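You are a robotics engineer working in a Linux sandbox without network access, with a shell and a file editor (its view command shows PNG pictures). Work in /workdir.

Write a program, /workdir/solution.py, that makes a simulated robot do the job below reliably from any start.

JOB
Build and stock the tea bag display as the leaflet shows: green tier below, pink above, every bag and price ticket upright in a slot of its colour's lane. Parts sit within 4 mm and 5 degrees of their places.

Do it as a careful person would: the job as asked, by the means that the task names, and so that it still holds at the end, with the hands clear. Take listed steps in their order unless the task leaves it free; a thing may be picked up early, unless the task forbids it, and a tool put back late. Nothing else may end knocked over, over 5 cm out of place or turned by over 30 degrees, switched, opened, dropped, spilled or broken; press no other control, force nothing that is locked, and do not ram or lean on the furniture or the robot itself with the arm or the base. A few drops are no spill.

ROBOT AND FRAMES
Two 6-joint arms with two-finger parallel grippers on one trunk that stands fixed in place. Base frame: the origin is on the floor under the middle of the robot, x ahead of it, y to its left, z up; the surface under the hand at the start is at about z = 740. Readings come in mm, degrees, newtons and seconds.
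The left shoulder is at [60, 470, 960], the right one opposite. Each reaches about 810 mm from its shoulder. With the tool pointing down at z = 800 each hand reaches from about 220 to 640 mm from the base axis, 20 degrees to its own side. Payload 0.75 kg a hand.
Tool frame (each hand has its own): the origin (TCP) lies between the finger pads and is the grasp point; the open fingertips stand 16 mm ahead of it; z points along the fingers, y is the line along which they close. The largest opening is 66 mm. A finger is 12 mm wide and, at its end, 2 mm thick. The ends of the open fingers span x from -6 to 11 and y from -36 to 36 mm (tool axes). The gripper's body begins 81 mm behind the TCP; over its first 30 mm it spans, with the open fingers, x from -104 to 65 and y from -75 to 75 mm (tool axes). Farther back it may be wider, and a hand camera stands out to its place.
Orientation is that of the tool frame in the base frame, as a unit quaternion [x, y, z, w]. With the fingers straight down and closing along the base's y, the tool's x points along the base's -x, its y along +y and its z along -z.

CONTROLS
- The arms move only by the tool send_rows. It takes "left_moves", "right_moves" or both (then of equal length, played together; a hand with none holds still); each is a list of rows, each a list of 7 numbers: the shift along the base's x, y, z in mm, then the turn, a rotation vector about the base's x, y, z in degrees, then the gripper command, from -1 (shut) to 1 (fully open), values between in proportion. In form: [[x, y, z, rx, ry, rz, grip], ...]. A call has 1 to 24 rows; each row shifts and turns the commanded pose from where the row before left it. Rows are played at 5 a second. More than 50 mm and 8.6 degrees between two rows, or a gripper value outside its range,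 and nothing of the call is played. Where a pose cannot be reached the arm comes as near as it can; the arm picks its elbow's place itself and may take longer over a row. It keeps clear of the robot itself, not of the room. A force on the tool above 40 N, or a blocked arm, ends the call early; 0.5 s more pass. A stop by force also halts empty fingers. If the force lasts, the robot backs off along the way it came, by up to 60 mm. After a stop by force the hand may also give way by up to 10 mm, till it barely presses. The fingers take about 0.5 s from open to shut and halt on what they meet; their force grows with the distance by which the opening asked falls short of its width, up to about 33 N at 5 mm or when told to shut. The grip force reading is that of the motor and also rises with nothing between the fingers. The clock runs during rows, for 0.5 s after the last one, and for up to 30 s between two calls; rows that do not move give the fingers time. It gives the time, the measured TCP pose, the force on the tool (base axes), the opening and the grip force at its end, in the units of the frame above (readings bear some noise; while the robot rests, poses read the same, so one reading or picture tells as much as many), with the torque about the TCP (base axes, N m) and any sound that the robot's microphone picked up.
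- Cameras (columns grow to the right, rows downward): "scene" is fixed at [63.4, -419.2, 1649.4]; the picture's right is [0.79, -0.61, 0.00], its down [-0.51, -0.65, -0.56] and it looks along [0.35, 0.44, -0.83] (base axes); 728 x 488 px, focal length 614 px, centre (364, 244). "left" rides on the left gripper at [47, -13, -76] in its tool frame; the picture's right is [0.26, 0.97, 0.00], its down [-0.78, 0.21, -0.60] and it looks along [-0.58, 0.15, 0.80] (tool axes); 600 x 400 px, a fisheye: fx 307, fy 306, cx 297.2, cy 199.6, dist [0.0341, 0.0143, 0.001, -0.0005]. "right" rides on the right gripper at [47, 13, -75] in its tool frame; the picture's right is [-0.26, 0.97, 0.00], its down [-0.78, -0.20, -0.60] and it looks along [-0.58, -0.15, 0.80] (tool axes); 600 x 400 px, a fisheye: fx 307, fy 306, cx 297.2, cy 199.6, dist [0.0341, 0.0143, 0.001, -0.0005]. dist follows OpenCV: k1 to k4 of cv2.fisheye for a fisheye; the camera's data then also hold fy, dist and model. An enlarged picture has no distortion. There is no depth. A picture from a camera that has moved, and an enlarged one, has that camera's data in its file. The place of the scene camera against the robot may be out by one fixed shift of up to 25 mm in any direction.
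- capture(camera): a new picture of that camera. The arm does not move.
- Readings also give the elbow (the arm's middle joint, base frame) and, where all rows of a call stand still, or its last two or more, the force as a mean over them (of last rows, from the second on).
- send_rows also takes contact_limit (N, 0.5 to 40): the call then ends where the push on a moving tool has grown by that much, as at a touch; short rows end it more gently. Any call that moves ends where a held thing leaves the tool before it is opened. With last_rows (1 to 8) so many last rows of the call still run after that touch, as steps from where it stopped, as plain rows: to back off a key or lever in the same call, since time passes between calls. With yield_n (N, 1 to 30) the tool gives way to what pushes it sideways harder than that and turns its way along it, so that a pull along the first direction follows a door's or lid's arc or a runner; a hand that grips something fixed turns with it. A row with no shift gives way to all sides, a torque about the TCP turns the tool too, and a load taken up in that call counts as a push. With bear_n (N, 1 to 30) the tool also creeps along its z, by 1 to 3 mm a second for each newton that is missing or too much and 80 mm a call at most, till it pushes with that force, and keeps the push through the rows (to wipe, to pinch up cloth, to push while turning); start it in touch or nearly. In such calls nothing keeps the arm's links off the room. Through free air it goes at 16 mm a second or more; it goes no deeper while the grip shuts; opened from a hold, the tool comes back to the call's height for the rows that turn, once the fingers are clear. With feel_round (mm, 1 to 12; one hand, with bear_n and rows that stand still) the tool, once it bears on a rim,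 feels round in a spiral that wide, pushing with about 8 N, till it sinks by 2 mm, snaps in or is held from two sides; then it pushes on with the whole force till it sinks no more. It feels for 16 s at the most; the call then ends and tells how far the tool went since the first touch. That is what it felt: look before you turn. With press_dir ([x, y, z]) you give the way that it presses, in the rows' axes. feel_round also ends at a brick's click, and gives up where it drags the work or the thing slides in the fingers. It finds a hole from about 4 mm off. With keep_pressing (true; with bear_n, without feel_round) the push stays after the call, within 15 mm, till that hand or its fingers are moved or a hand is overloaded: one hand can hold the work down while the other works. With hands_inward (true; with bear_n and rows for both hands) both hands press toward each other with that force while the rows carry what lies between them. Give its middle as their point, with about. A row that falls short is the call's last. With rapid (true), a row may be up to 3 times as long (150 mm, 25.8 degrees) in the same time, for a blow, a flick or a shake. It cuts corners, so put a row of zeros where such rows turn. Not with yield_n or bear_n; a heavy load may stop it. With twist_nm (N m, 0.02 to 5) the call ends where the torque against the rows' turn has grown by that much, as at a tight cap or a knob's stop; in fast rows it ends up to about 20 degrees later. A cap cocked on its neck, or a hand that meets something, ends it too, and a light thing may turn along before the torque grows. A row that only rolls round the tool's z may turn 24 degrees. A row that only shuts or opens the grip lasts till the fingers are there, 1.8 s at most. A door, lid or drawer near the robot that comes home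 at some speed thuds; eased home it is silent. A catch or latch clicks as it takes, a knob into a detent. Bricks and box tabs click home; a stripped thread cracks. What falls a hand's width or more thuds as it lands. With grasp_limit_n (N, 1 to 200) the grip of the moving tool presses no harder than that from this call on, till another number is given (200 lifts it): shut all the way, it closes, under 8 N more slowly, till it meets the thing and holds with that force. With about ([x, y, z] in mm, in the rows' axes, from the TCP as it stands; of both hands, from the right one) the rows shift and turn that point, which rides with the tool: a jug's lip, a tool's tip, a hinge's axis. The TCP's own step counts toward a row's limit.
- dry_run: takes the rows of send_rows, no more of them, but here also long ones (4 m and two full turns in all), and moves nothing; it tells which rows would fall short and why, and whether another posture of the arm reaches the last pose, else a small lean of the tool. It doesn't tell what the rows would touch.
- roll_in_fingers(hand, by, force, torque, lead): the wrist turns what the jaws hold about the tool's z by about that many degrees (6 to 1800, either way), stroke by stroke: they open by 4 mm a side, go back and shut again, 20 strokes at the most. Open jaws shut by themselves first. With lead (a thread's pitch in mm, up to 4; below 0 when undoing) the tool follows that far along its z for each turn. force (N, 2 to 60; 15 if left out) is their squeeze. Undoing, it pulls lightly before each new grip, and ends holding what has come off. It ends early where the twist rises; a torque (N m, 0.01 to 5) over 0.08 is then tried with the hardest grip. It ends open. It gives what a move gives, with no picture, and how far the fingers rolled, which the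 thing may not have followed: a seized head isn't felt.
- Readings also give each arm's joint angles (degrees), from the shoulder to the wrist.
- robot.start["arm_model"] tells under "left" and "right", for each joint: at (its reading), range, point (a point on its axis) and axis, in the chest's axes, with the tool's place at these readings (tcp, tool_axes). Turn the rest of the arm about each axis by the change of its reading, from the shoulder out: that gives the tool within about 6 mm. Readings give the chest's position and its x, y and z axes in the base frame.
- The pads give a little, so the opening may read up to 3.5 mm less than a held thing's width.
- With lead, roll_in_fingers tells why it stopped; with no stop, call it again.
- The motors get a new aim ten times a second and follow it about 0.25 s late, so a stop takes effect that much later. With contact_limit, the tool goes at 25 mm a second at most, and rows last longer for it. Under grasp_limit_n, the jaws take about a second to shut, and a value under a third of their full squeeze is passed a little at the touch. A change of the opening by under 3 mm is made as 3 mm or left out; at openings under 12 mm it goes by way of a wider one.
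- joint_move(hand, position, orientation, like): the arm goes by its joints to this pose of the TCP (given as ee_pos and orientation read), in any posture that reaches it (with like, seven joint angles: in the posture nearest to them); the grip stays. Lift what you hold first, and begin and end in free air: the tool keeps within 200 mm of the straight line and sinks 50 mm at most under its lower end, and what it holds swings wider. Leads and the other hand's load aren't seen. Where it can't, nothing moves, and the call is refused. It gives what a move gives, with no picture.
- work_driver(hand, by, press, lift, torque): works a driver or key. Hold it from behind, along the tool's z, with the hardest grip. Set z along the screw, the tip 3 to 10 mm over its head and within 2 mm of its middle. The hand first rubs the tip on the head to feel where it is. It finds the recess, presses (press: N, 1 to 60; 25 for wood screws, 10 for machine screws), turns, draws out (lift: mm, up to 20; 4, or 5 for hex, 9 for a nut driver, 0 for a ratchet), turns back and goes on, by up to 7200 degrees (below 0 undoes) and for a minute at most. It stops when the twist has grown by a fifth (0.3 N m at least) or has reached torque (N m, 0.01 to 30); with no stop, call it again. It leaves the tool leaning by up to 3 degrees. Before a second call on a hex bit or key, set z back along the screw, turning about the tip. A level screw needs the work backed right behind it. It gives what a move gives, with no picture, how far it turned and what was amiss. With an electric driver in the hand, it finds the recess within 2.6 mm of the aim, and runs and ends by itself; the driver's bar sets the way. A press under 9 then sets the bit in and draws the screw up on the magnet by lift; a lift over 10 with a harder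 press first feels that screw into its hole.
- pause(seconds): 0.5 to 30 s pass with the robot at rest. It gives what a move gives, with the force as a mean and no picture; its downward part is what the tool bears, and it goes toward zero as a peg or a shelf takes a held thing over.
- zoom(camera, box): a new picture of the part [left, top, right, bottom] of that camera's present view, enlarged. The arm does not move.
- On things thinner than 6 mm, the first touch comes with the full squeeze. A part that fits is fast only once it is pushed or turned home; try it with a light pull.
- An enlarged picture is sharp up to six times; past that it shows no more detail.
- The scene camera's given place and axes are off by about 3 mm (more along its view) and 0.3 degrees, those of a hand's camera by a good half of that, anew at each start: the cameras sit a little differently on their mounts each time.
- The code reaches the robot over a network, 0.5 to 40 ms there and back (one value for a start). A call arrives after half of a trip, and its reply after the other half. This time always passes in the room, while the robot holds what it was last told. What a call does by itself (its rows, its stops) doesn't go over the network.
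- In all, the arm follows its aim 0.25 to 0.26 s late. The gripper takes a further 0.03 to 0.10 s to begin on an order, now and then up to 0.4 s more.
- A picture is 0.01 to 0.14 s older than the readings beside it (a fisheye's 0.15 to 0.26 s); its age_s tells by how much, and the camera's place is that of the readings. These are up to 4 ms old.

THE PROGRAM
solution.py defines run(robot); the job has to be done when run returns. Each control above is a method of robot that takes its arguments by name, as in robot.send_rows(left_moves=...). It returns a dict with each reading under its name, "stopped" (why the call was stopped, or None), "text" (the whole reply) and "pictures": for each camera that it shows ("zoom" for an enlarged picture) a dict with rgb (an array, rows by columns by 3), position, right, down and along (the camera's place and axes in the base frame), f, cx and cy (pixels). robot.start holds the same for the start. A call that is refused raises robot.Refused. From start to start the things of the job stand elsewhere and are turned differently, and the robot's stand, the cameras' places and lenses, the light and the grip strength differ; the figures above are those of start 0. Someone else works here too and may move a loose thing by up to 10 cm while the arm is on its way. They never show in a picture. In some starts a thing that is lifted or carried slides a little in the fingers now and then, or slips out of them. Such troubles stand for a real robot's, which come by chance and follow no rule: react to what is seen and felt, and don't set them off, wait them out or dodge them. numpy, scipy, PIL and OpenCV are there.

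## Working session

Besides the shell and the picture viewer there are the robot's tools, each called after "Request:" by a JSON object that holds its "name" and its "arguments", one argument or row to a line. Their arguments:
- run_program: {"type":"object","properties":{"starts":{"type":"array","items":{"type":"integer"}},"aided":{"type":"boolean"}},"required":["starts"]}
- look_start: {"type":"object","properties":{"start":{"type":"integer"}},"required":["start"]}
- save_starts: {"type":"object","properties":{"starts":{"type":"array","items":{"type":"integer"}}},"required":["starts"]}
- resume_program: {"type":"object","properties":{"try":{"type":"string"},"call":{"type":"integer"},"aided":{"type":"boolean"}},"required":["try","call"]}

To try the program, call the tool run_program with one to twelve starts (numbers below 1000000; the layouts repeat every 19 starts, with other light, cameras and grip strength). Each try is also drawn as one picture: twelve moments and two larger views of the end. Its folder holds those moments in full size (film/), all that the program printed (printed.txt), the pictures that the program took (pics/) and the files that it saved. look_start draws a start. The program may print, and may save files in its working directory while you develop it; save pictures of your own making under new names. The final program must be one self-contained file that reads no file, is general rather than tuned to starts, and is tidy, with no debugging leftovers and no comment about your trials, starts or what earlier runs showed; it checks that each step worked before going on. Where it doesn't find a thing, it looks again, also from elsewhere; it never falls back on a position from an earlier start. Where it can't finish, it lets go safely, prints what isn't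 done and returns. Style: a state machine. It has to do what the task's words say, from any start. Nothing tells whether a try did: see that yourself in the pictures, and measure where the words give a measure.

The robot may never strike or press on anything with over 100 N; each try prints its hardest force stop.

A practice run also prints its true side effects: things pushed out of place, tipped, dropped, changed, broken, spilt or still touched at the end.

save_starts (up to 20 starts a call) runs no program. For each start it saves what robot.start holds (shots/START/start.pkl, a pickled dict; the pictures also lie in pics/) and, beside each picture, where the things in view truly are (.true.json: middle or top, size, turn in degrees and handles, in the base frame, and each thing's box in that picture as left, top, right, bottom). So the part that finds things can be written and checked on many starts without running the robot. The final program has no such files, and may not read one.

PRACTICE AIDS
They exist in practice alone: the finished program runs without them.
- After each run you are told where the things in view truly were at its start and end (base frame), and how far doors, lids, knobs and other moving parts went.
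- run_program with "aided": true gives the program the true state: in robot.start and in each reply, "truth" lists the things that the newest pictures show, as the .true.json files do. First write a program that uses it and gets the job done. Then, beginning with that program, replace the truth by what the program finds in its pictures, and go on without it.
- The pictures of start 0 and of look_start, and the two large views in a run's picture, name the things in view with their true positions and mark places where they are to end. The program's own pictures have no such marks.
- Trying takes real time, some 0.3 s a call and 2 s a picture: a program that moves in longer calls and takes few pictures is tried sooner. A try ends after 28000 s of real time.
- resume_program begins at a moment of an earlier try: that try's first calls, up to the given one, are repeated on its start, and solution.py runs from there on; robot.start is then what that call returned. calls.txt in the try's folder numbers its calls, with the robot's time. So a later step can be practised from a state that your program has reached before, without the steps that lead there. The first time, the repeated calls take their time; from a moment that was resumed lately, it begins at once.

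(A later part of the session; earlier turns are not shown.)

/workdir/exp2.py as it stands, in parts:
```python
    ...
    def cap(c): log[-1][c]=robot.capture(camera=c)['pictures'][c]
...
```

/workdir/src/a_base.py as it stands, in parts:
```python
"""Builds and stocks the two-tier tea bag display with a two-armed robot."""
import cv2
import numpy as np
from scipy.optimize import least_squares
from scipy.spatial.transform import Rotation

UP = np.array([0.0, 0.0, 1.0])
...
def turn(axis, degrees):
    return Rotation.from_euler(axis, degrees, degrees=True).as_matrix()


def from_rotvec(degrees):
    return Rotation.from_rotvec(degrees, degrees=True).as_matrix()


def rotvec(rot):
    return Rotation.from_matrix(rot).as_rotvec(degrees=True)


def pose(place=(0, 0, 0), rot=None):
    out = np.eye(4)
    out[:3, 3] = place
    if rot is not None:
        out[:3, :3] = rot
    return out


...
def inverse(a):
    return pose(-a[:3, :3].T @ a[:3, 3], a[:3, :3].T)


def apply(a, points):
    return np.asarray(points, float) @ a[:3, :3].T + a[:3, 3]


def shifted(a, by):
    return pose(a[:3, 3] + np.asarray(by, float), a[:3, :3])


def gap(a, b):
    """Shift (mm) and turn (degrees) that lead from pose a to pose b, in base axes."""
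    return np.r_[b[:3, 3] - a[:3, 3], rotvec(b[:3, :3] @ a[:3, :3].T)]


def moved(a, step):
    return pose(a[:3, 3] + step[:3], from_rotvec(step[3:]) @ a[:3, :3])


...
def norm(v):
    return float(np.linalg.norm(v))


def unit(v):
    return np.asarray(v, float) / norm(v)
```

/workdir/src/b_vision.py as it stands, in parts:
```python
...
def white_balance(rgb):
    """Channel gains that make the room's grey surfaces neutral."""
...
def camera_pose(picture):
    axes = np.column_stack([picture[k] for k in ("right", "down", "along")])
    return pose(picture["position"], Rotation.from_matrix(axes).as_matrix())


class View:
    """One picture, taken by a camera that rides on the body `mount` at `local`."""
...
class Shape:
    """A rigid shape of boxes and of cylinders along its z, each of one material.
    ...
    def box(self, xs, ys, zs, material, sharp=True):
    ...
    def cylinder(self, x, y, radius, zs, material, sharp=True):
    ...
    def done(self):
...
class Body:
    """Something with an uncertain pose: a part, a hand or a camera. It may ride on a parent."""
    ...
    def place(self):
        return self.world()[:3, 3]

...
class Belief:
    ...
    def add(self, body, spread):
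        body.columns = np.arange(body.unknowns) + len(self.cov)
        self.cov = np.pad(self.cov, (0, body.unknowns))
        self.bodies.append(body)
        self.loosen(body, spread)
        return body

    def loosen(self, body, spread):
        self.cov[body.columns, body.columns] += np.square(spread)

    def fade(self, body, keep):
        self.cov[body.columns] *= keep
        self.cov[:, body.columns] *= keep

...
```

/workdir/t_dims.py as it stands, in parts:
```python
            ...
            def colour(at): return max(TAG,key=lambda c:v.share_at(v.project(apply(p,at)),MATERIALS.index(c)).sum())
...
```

View /workdir/pics/a.png

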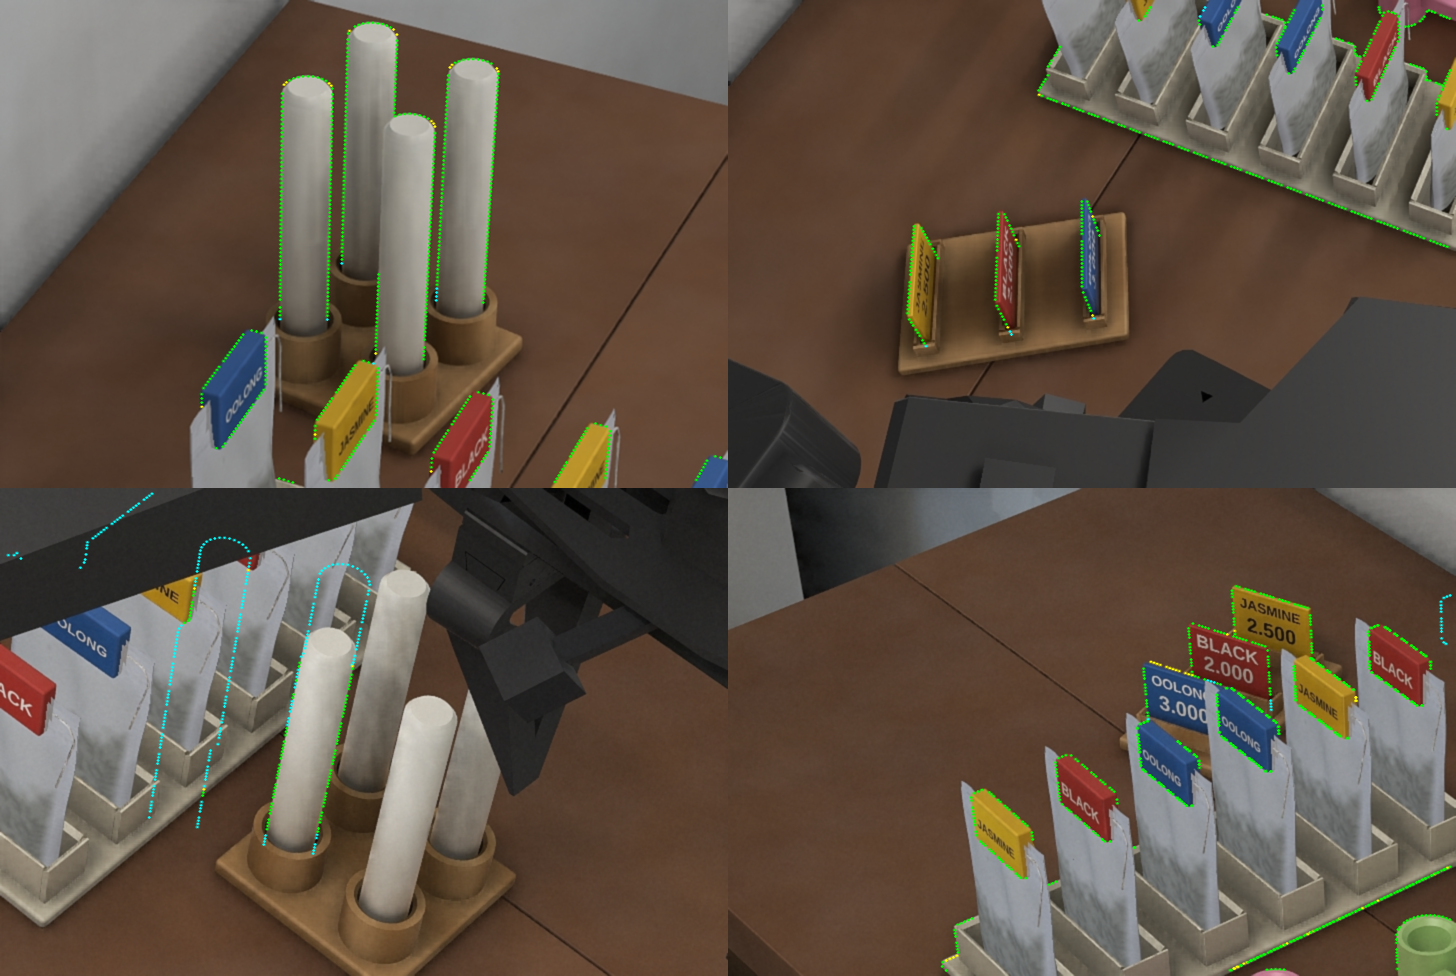

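```bash
cd /workdir
python3 - <<'E'
import pickle
log,st=pickle.load(open('/workdir/runs/007_start7/log.pkl','rb')); print(log[0]['r']['left_ee_pos'],log[0]['r']['left_orientation'],log[0]['r']['left_joint angles'],{k:v for k,v in log[0]['left'].items() if k!='rgb'}, log[0]['r'].keys())
E
cat > src/c_parts.py <<'E'


# ---------------------------------------------------------------- the things (x to the back, y to the left)

TABLE_Z = 740.0
LANES = {"red": 83.0, "yellow": 0.0, "blue": -83.0}
TAGS = tuple(LANES)
SOCKETS = [(x, y) for y in (145.0, -145.0) for x in (50.0, -50.0)]
STOREY = 139.0
ON_TABLE = np.array([1, 1, 0, 0, 0, 0.4])


@dataclass(frozen=True)
class Kind:
    """How one kind of part is handled. Its faces are pinched, along its own x."""

    name: str
    grip_height: float
    thickness: float
    opening: float
    squeeze: float
    rise: float
    offsets: tuple = (0,)
    spins: tuple = (0,)


BAG = Kind("tea bag", 100, 8, 28, 14, 32)
POST = Kind("post", 125, 20, 38, 20, 38, spins=tuple(range(0, 360, 20)))
TICKET = Kind("price ticket", 49, 2.5, 18, 12, 28)
TIER = Kind("tier", 44, 30, 43, 200, 32, offsets=(0, 11, -11, 72, -72, 83, -83))


class Thing(Body):
    """A part, or a holder of parts. Its hull is what the hands and their loads keep clear of."""

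    def __init__(self, name, shape, hull, marks=(), kind=None, colour=None):
        super().__init__(name, shape, np.eye(4))
        self.hull, self.marks, self.kind, self.colour = hull, list(marks), kind, colour
        self.seats, self.seat = [], None

    def add_seat(self, kind, place, depth, colour=None):
        self.seats.append(Seat(self, kind, pose(place), depth, colour))


@dataclass(eq=False)
class Seat:
    """A place for one part: on a holder, or on the table."""

    holder: Thing
    kind: Kind
    place: np.ndarray
    depth: float
    colour: str = None
    part: Thing = None

    def world(self):
        return self.place if self.holder is None else self.holder.world() @ self.place


def block(half_x, half_y, top):
    return Shape().box((-half_x, half_x), (-half_y, half_y), (0, top), "hidden", False).done()


def make_tier(colour):
    shape = Shape()
    for x, y in SOCKETS:
        shape.cylinder(x, y, 15.55, (17.9 if colour == "green" else 0, 40), colour)
        if colour == "green":
            shape.cylinder(x, y, 14.5, (0, 17.9), "black", False)
    for side in (1, -1):
        shape.box((side * 52, side * 63.95), (-131.9, 131.9), (15.3, 28.5), colour)
        shape.box((-40, 40), (side * 130, side * 149.9), (14.8, 28.9), colour)
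    shape.box((-53, 53), (-131, 131), (18, 22), colour, False)
    for lane, y in LANES.items():
        shape.box((-9.4, 9.4), (y - 29.9, y + 29.9), (22.2, 41.9), lane)
        for side in (1, -1):
            shape.box((side * 12, side * 38), (y - 40, y + 40), (22, 42), colour, False)
        if colour == "pink":
            shape.box((-64.1, -53), (y - 29.3, y + 29.3), (28.5, 39.8), colour)
        else:
            shape.box((-64.4, -63), (y - 31, y + 31), (15, 28.8), "hidden", False)
    marks = [(0, y + along, 42, (lane,), 2) for lane, y in LANES.items() for along in (-18, 0, 18)]
    marks += [(x, y, 30, (colour,), 1) for x in (-57, -25, 25, 57) for y in (-140, -83, 0, 83, 140)]
    tier = Thing(f"{colour} tier", shape.done(), block(65.5, 160.5, 43), marks, TIER, colour)
    for x in (25, -25):
        for lane, y in LANES.items():
            tier.add_seat(BAG, (x, y, 22), 20, lane)
    if colour == "green":
        for x, y in SOCKETS:
            tier.add_seat(POST, (x, y, 22), 18)
        tier.add_seat(TIER, (0, 0, STOREY), 18, "pink")
    else:
        for lane, y in LANES.items():
            tier.add_seat(TICKET, (-58.5, y, 29), 11, lane)
    return tier


def make_part(kind, colour):
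    shape = Shape()
    if kind is BAG:
        shape.box((-3.9, 3.9), (-20.7, 20.7), (78.3, 103.5), colour)
        shape.box((-1, 1), (-35, 35), (0, 100), "white", False).box((-6, 6), (-30, 30), (0, 65), "white", False)
        hull = Shape().box((-8, 8), (-36, 36), (0, 80), "hidden", False)
        hull = hull.box((-4, 4), (-36, 36), (80, 107), "hidden", False).done()
    elif kind is POST:
        shape.cylinder(0, 0, 10.05, (3, 132), colour)
        hull = Shape().cylinder(0, 0, 10, (0, 135), "hidden", False).done()
    else:
        shape.box((-1.15, 1.15), (-24.6, 24.6), (0, 50), colour)
        hull = block(1.5, 25, 50)
    return Thing(f"{colour} {kind.name}", shape.done(), hull, (), kind, colour)


def part_marks(kind, x, y, z):
    """What a part that stands at (x, y, z) on a holder looks like, whatever its colour."""
    if kind is BAG:
        return [(x, y + side, z + 100, TAGS, 1) for side in (-12, 12)]
    if kind is POST:
        return [(x, y, z + height, ("white",), 1) for height in (45, 90, 130)]
    return [(x, y + side, z + height, TAGS, 0.5) for side in (-18, 0, 18) for height in (30, 47)]


def make_caddy():
    shape = Shape().box((-135.7, 135.7), (-46.3, 46.3), (0, 1), "white")
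    places = (np.arange(6) - 2.5) * 46
    for x in places:
        shape.box((x - 13, x + 13), (-40.3, 40.3), (1, 23.6), "white")
    marks = [(x, y, 12, ("white",), 0.25) for x in places for y in (-36, 36)]
    caddy = Thing("caddy", shape.done(), block(136, 46, 26), marks)
    for x in places:
        caddy.add_seat(BAG, (x, 0, 6), 20)
    return caddy


def make_post_stand():
    shape = Shape().box((-45, 45), (-45, 45), (0, 8), "brown", False)
    places = [(x, y) for x in (-24, 24) for y in (-24, 24)]
    for x, y in places:
        shape.cylinder(x, y, 16, (0, 32), "brown", False)
    marks = [(x, y, 10, ("brown",), 0.4) for x in (-42, 0, 42) for y in (-42, 0, 42)]
    marks += [(x, y, 138, ("white",), -0.5) for x, y in ((-55, 0), (55, 0), (0, 55), (0, -55), (0, 0))]
    stand = Thing("post stand", shape.done(), block(45, 45, 32), marks)
    for x, y in places:
        stand.add_seat(POST, (x, y, 8), 24)
    return stand


def make_ticket_stand():
    shape = Shape().box((-58, 58), (-32, 32), (0, 6), "brown", False)
    places = (-44, 0, 44)
    for x in places:
        shape.box((x - 5, x + 5), (-29, 29), (0, 19), "brown", False)
    marks = [(x, y, 30, ("brown",), 0.5) for x in places for y in (-38, 38)]
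    stand = Thing("ticket stand", shape.done(), block(58, 32, 20), marks)
    for x in places:
        stand.add_seat(TICKET, (x, 0, 8), 12)
    return stand


def make_leaflet():
    """The room taken by the leaflet, which leans back from its foot."""
    hull = Shape()
    for low in range(0, 320, 40):
        hull.box((low * 0.2, 140), (-225, 225), (low, low + 40), "hidden", False)
    return Thing("leaflet", None, hull.done())
E
cat > src/d_arm.py <<'E'


# ---------------------------------------------------------------- the arms

class Trouble(Exception):
    """Something did not go as planned."""


def spin(axis, degrees):
    c, s = np.cos(np.radians(degrees)), np.sin(np.radians(degrees))
    if axis == "y":
        return np.array([[c, 0, s], [0, 1, 0], [-s, 0, c]])
    return np.array([[c, -s, 0], [s, c, 0], [0, 0, 1]])


class Linkage:
    """An arm's kinematics. Joints: swing, shoulder, elbow, forearm, wrist, roll.

    `errors` are those of the six joints' zeros, the shoulder's place and the three lengths.
    """

    USED = [0, 1, 3, 4, 5, 6]

    def __init__(self, start, side):
        model = start["arm_model"][side]
        points, at = np.array(model["point"])[self.USED], np.array(model["at"])[self.USED]
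        self.limits = np.array(model["range"])[self.USED]
        self.sign = float(np.sign(model["axis"][0][2]))
        self.shoulder = points[1] + start["chest position"]
        upper = points[2] - points[1]
        self.lengths = np.array([norm(upper), norm(points[4] - points[2]), norm(model["tcp"] - points[4])])
        outward = upper @ spin("z", self.sign * at[0])[:, 0]
        self.kink = np.degrees(np.arctan2(outward, upper[2])) - at[1]
        self.errors = np.zeros(12)

    def chain(self, joints):
        """Shoulder, elbow, wrist and TCP; the tool's pose; the joints' axes."""
        q, lengths = joints + self.errors[:6], self.lengths + self.errors[9:]
        base = spin("z", self.sign * q[0])
        fore = base @ spin("y", q[1] + q[2]) @ spin("z", self.sign * q[3])
        tool = fore @ spin("y", q[4]) @ spin("z", self.sign * q[5])
        links = np.array([base @ spin("y", q[1] + self.kink)[:, 2], fore[:, 2], tool[:, 2]]) * lengths[:, None]
        points = np.cumsum(np.vstack([self.shoulder + self.errors[6:9], links]), 0)
        axes = np.array([self.sign * UP, base[:, 1], base[:, 1], self.sign * fore[:, 2], fore[:, 1],
                         self.sign * tool[:, 2]])
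        return points, pose(points[3], tool), axes

    def forward(self, joints):
        return self.chain(joints)[1]

    def solve(self, tool):
        """Joint angles with the elbow up and the wrist bent downward, or None if out of reach."""
        upper, fore, last = self.lengths + self.errors[9:]
        wrist = tool[:3, 3] - tool[:3, 2] * last - self.shoulder - self.errors[6:9]
        bend = (wrist @ wrist - upper ** 2 - fore ** 2) / (2 * upper * fore)
        if abs(bend) >= 1:
            return None
        bend = np.arccos(bend)
        swing = np.degrees(np.arctan2(wrist[1], wrist[0]))
        lean = np.degrees(np.arccos(wrist[2] / norm(wrist)) - np.arctan2(fore * np.sin(bend), upper + fore * np.cos(bend)))
        rest = (spin("z", swing) @ spin("y", lean + np.degrees(bend))).T @ tool[:3, :3]
        forearm, roll = np.degrees([np.arctan2(rest[1, 2], rest[0, 2]), np.arctan2(rest[2, 1], -rest[2, 0])])
        return np.array([self.sign * swing, lean - self.kink, np.degrees(bend) + self.kink, self.sign * forearm,
                         np.degrees(np.arccos(np.clip(rest[2, 2], -1, 1))), self.sign * roll]) - self.errors[:6]

    def slack(self, joints):
        """Degrees to the nearest joint limit or singular posture."""
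        if joints is None:
            return -np.inf
        return min((joints - self.limits[:, 0]).min(), (self.limits[:, 1] - joints).min(),
                   (joints[2] - self.kink - 14) / 2, (joints[4] - 15) / 3, (100 - abs(joints[3])) / 3)


class Arm(Body):
    """One arm with its hand and camera. The errors of its linkage are learnt from every picture."""

    unknowns = 12
    ERROR_SPREAD = [1.5, 0.6, 0.6, 3.5, 2.0, 3.5, 4, 2, 1.5, 2, 2, 1]
    HAND_SPREAD = np.array([0.4, 0.4, 0.5, 0.13, 0.13, 0.13])
    PLAY = np.array([0.33, 0.72, 0.52, 0.12, 0.14, 0.35])

    def __init__(self, robot, side, belief):
        self.robot, self.side, self.belief = robot, side, belief
        self.nominal, self.link = Linkage(robot.start, side), Linkage(robot.start, side)
        self.outward = -self.link.sign
        reading = self.reading(robot.start)
        self.joints, self.opening = self.nominal.solve(reading), robot.start[f"{side}_opening"]
        super().__init__(f"{side} arm", None, reading)
        picture = robot.start["pictures"][side]
        self.gains, self.mount = white_balance(picture["rgb"]), inverse(reading) @ camera_pose(picture)
        belief.add(self, self.ERROR_SPREAD)
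        self.hand = belief.add(Body(f"{side} hand", None, np.eye(4), self), self.HAND_SPREAD)
        self.camera = belief.add(Body(f"{side} camera", None, self.mount, self.hand), [1.3] * 3 + [0.17] * 3)
        self.command, self.synced, self.grip = reading, False, 1.0
        self.sides, self.extra_lag = np.ones(6), np.zeros((2, 6))
        self.load = None

    def state(self):
        return self.link.errors

    def set_state(self, state, step):
        self.link.errors = state + step
        self.pose = self.link.forward(self.joints)

    def own_twists(self):
        points, _, axes = self.link.chain(self.joints)
        axes, links = np.radians(axes), np.diff(points, axis=0)
        shifts = np.vstack([np.eye(3), links / np.linalg.norm(links, axis=1)[:, None]])
        return np.block([[np.cross(points[[0, 0, 1, 2, 2, 2]], axes), axes], [shifts, np.zeros((6, 3))]]).T

    def reading(self, reply):
        return pose(reply[f"{self.side}_ee_pos"], Rotation.from_quat(reply[f"{self.side}_orientation"]).as_matrix())

    def tool(self):
        return self.hand.world()

    def joints_for(self, tool):
        return self.link.solve(tool @ inverse(self.hand.pose))

    def view(self):
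        picture = self.robot.capture(camera=self.side)["pictures"][self.side]
        self._stand_at(camera_pose(picture) @ inverse(self.mount))
        return View(picture, self.gains, self.camera, np.eye(4))

    def _stand_at(self, reading):
        before, joints = self.pose, self.nominal.solve(reading)
        self.joints = self.joints if joints is None else joints
        self.pose = self.link.forward(self.joints)
        step = gap(before, self.pose)
        keep = np.exp(-(norm(step[:3]) + 3 * norm(step[3:])) / 120)
        self.hand.pose = pose(self.hand.pose[:3, 3] * keep, from_rotvec(rotvec(self.hand.pose[:3, :3]) * keep))
        self.belief.fade(self.hand, keep)
        self.belief.loosen(self.hand, self.HAND_SPREAD * np.sqrt(1 - keep ** 2))

    def _take(self, reply):
        self._stand_at(self.reading(reply))
        self.opening, self.stopped = reply[f"{self.side}_opening"], reply["stopped"]
        if self.stopped:
            self.synced = False
            self.command = self.nominal.forward(self.joints + self._lag(self.joints, self.sides * 0))

    def _lag(self, joints, sides):
        """How far a joint's command has to lead it, against friction and weight."""
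        levers = np.linalg.norm(self.nominal.chain(joints)[0][1:3, :2] - self.nominal.shoulder[:2], axis=1)
        sag = np.array([0, 0.7 * levers[1] / 450, 0.6 * (levers[1] - levers[0]) / 290, 0, 0, 0])
        return self.PLAY * sides - sag + np.where(sides > 0, *self.extra_lag) * np.abs(sides)

    def _send(self, rows, **options):
        self._take(self.robot.send_rows(**{f"{self.side}_moves": [list(map(float, r)) for r in rows]}, **options))

    def jump(self, joints):
        """A move through free air that also tells the robot's command exactly."""
        sides = np.where(joints == self.joints, self.sides, np.sign(joints - self.joints))
        command = self.nominal.forward(joints + self._lag(joints, sides))
        like = np.insert(joints, 2, 0.0)
        self.command, self.synced, self.sides = command, True, sides
        self._take(self.robot.joint_move(hand=self.side, position=command[:3, 3].tolist(), like=like.tolist(),
                                         orientation=Rotation.from_matrix(command[:3, :3]).as_quat().tolist()))

    def line(self, start, goal):
        """Joint angles along the straight line between two tool poses, or None if out of reach."""
        step = gap(start, goal)
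        count = int(max(norm(step[:3]) / 12, norm(step[3:]) / 4)) + 2
        path = [self.joints_for(moved(start, step * t)) for t in np.linspace(0, 1, count)]
        if min(self.link.slack(q) for q in path[1:]) < 0.6 or path[0] is None:
            return None
        return np.array(path) if np.abs(np.diff(path, axis=0)).max() < 30 else None

    def _timed(self, path, pace):
        """Joint angles for the rows of one stretch: slow at both ends, at most `pace` mm a row."""
        tools = [self.nominal.forward(q) for q in path]
        steps = np.array([gap(a, b) for a, b in zip(tools, tools[1:])])
        lengths = np.max([np.linalg.norm(steps[:, :3], axis=1), 6 * np.linalg.norm(steps[:, 3:], axis=1),
                          3 * np.abs(np.diff(path, axis=0)).max(1)], axis=0)
        along = np.r_[0, np.cumsum(lengths + 1e-9)]
        for count in itertools.count(1):
            rank = np.arange(count)
            sizes = np.minimum(np.minimum(5 * 2.0 ** rank, 3 * 2.0 ** rank[::-1]), pace)
            if sizes.sum() >= along[-1]:
                marks = np.cumsum(sizes) / sizes.sum() * along[-1]
                return np.column_stack([np.interp(marks, along, column) for column in path.T])

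    def follow(self, stretches, pace=36, free=True):
        """Moves along joint paths, leading each joint by its lag. False if the robot stopped it."""
        targets = np.vstack([self.joints] + [self._timed(path, pace) for path in stretches])
        commands, held, moving = [], self.nominal.solve(self.command), np.zeros(6, bool)
        for before, target in zip(targets, targets[1:]):
            going = np.abs(target - before) > 0.012
            sides = np.where(going, np.sign(target - before), self.sides)
            if not commands and (sides != self.sides).any():
                commands.append(np.where(going, before + self._lag(before, sides), held))
            self.sides, moving = sides, moving | going
            commands.append(np.where(moving, target + self._lag(target, sides), held))
        rows = []
        for joints in commands:
            command = self.nominal.forward(np.clip(joints, *self.link.limits.T))
            step = gap(self.command, command)
            count = int(max(norm(step[:3]) / 49, norm(step[3:]) / 8.5)) + 1
            rows += [[*step / count, self.grip]] * count
            self.command = command
        rows.append([0] * 6 + [self.grip])
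        for part in np.array_split(rows, (len(rows) + 23) // 24):
            self._send(part)
            if self.stopped:
                return False
        if free:
            lead = np.clip(targets[-1] - self.joints, -0.4, 0.4) * moving
            self.extra_lag[(self.sides < 0) * 1, np.arange(6)] += lead
            self.extra_lag = np.clip(self.extra_lag, -0.8, 0.8)
        return True

    def move(self, goal, pace=12, free=True):
        """Takes the tool straight to a pose."""
        path = self.line(self.tool(), goal)
        if path is None:
            raise Trouble(f"the {self.name} cannot reach")
        return self.follow([path], pace, free)

    def miss(self, goal, point):
        """How far a point (tool axes) is from where the goal pose would put it."""
        return apply(self.tool(), point) - apply(goal, point)

    def settle(self, goal, point=(0, 0, 0), within=0.6, pace=12):
        """Moves to a pose through free air and corrects until the point is in place."""
        for _ in range(4):
            if norm(self.miss(goal, point)) < within and norm(gap(self.tool(), goal)[3:]) < within:
                return
            if not self.move(goal, pace):
                raise Trouble(f"the {self.name} was stopped: {self.stopped}")

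    def set_opening(self, opening):
        grip = opening / 33 - 1
        if abs(grip - self.grip) > 0.01:
            self.grip = grip
            self._send([[0] * 6 + [grip]])

    def shut(self, squeeze):
        self.grip = -1.0
        self._send([[0] * 6 + [-1]] * 3, grasp_limit_n=squeeze)
E
cat > src/e_plan.py <<'E'


# ---------------------------------------------------------------- keeping clear

def skin(low, high, spacing):
    """Points all over the surface of a box."""
    axes = [np.linspace(a, b, int(np.ceil((b - a) / spacing)) + 1) for a, b in zip(low, high)]
    grid = np.stack(np.meshgrid(*axes, indexing="ij"), -1).reshape(-1, 3)
    return grid[(np.isclose(grid, low) | np.isclose(grid, high)).any(1)]


HAND_BODY = np.vstack([skin((-20, -75, -105), (20, 75, -81), 19), skin((20, -26, -100), (65, 26, -75), 18),
                       skin((-104, -28, -145), (-20, 28, -105), 20)])


def hand_points(opening):
    """Points on the gripper, in tool axes."""
    fingers = []
    for z in (16, 8, 0, -10, -20, -32, -44, -56, -68):
        grown = min((16 - z) / 71, 1)
        for x in np.linspace(-6 - 24 * grown, 11 + 19 * grown, 2 + int(3 * grown)):
            fingers += [(x, side * (opening / 2 + y), z) for side in (1, -1) for y in (0, 2 + 26 * grown)]
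    return np.vstack([fingers, HAND_BODY])


def hull_points(thing):
    hull = thing.hull
    if len(hull.cylinders):
        radius, angles = hull.cylinders[0, 2], np.arange(8) * np.pi / 4
        return np.array([(radius * np.cos(a), radius * np.sin(a), z)
                         for a in angles for z in np.linspace(hull.low[2], hull.high[2], 10)])
    return np.vstack([skin(low, high, 15) for low, high in zip(hull.lows, hull.highs)])


def distances(things, points, radii, cap=30.0):
    """From each ball to the table or the nearest hull, up to a cap."""
    nearest = np.minimum(points[:, 2] - TABLE_Z - radii, cap)
    for thing in things:
        hull, world = thing.hull, thing.world()
        half = np.abs(world[:3, :3]) @ (hull.high - hull.low) / 2 + cap
        off = np.abs(points - apply(world, hull.middle))
        near = np.flatnonzero((off - half).max(1) < radii)
        if len(near):
            local = apply(inverse(world), points[near])[:, None]
            out = np.maximum(hull.lows - local, local - hull.highs)
            if len(hull.cylinders):
                out[..., 0] = np.linalg.norm(local[..., :2], axis=-1) - hull.cylinders[:, 2]
                out[..., 1] = -np.inf
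            apart = np.linalg.norm(np.maximum(out, 0), axis=-1) + np.minimum(out.max(-1), 0)
            nearest[near] = np.minimum(nearest[near], apart.min(1) - radii[near])
    return nearest


def clearances(arm, postures, points, things):
    """For each posture, how near the forearm and the points (tool axes) come to anything."""
    along = np.array([[0, 0.6, 0.4, 0], [0, 0.4, 0.6, 0], [0, 0.2, 0.8, 0], [0, 0, 1, 0], [0, 0, 0.7, 0.3]])
    radii = np.r_[30, 30, 38, 42, 38, np.zeros(len(points))]
    chains = [arm.link.chain(q) for q in postures]
    balls = np.concatenate([np.vstack([along @ joints, apply(tool, points)]) for joints, tool, _ in chains])
    return distances(things, balls, np.tile(radii, len(chains))).reshape(len(chains), -1).min(1)


def sweep(start, goal):
    return np.linspace(start, goal, int(np.abs((goal - start) * (6, 6, 4, 2, 2, 2)).max() / 9) + 2)


def find_route(arm, goal, points, things, margin=8.0):
    """Stretches of joint angles that take the tool to the goal pose, clear of all things."""
    ends = [arm.tool(), goal]
    postures = [arm.joints, arm.joints_for(goal)]
    if arm.link.slack(postures[1]) < 0.6:
        raise Trouble(f"the {arm.name} cannot reach")
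    needs = np.minimum(clearances(arm, postures, points, things) - 1.0, margin)
    exits = []
    for end, posture in zip(ends, postures):
        home = unit((arm.link.shoulder - end[:3, 3]) * (1, 1, 0))
        asides = [np.zeros(3)] + [way * far for way in (home, np.array([-1.0, 0, 0])) for far in (50, 110)]
        asides += [np.array([0, side * 70.0, 0]) for side in (1, -1)]
        paths = [arm.line(end, shifted(end, aside + UP * up)) for aside in asides for up in (0, 40, 80, 120, 170)]
        exits.append([np.array([posture])] + [p for p in paths[1:] if p is not None])

    @functools.cache
    def exit_clear(end, index):
        return index == 0 or clearances(arm, exits[end][index], points, things).min() >= needs[end]

    def length(a, b):
        return norm((b - a) * (6, 5, 3, 1, 1, 1))

    def total(pair):
        out, back = exits[0][pair[0]], exits[1][pair[1]]
        return length(out[0], out[-1]) + length(out[-1], back[-1]) + length(back[-1], back[0]) + 40 * np.count_nonzero(pair)

    straight = arm.line(*ends)
    if straight is not None and norm(gap(*ends)[:3]) < 150:
        if clearances(arm, straight, points, things).min() >= needs.min():
            return [straight]
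    for first, last in sorted(itertools.product(*(range(len(e)) for e in exits)), key=total):
        if exit_clear(0, first) and exit_clear(1, last):
            across = sweep(exits[0][first][-1], exits[1][last][-1])
            need = np.minimum(np.minimum(needs[0] + np.arange(len(across)) + 99 * first,
                                         needs[1] + np.arange(len(across))[::-1] + 99 * last), margin)
            if all((clearances(arm, across[part], points, things) >= need[part]).all()
                   for part in (slice(None, None, 5), slice(None))):
                return [s for s in (exits[0][first], across, exits[1][last][::-1]) if len(s) > 1]
    raise Trouble(f"the {arm.name} finds no free way")


# ---------------------------------------------------------------- choosing a grip

@dataclass(frozen=True)
class Grip:
    """A pinch of a part's faces, with the wrist tilted to the arm's own side in their plane."""

    tilt: float
    camera_above: bool
    offset: float

    def in_part(self, kind, arm):
        down = turn("z", arm.outward * (90 if self.camera_above else -90)) @ np.diag([-1.0, 1, -1])
        return pose((0, self.offset, kind.grip_height), turn("x", -arm.outward * self.tilt) @ down)

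    def cost(self):
        view = ((self.tilt - 22) / 22) ** 2 if self.camera_above else 3 + (self.tilt / 25) ** 2
        return view + (max(self.tilt - 35, 0) / 7) ** 2 + abs(self.offset) / 12


def grips_for(kind):
    return [Grip(tilt, above, offset) for offset in kind.offsets for above in (True, False)
            for tilt in (0, 8, 15, 22, 28, 34, 40, 45, 50) if kind is not TIER or tilt <= 45]


def grip_costs(arm, kind, place, things=None):
    """For each grip: how ill it suits a part at this place, and the part's best spin."""
    grips = grips_for(kind)
    costs = np.full((len(grips), len(kind.spins)), np.inf)
    points = hand_points(kind.opening)
    for i, grip in enumerate(grips):
        found = []
        for j, degrees in enumerate(kind.spins):
            tool = place @ pose(rot=spin("z", degrees)) @ grip.in_part(kind, arm)
            postures = [arm.link.solve(t) for t in (tool, shifted(tool, UP * kind.rise))]
            slack = min(arm.link.slack(q) for q in postures)
            if slack > 1.2:
                found.append((6 / slack + (postures[0][3] / 60) ** 2 + (postures[0][5] / 200) ** 2, j, postures))
        for cost, j, postures in sorted(found, key=lambda f: f[0])[:None if things else 1]:
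            if cost < costs[i].min():
                room = clearances(arm, postures, points, things).min() if things else 30.0
                costs[i, j] = cost + 8 / room if room > 2 else np.inf
    return costs.min(1), np.array(kind.spins)[costs.argmin(1)]
E
python3 - <<'E'
s=open('/workdir/src/a_base.py').read()
s=s.replace('''import cv2
import numpy as np
from scipy.optimize import least_squares
''','''import functools
import itertools
from dataclasses import dataclass

import cv2
import numpy as np
from scipy.optimize import linear_sum_assignment
''')
open('/workdir/src/a_base.py','w').write(s)
E
```

```text
[381.9, 134.2, 1040.4] [0.686, 0.7, -0.151, 0.127] [38.3, 11.5, 0.0, 81.8, 19.4, 74.4, -53.9] {'position': array([ 370.3,  207.3, 1092.5]), 'right': array([ 0.9593,  0.2477, -0.1349]), 'down': array([ 0.243 , -0.4829,  0.8413]), 'along': array([ 0.1433, -0.8399, -0.5234]), 'f': 307.0, 'cx': 297.2, 'cy': 199.6, 'fy': 306.0, 'dist': array([ 0.0341,  0.0143,  0.001 , -0.0005]), 'model': 'fisheye', 'age_s': 0.235} dict_keys(['stopped', 'text', 'time_s', 'left_ee_pos', 'left_orientation', 'left_ft_force', 'left_torque', 'left_opening', 'left_grip_force', 'left_joint angles', 'left_elbow', 'right_ee_pos', 'right_orientation', 'right_ft_force', 'right_torque', 'right_opening', 'right_grip_force', 'right_joint angles', 'right_elbow', 'chest position', 'chest axes'])
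```

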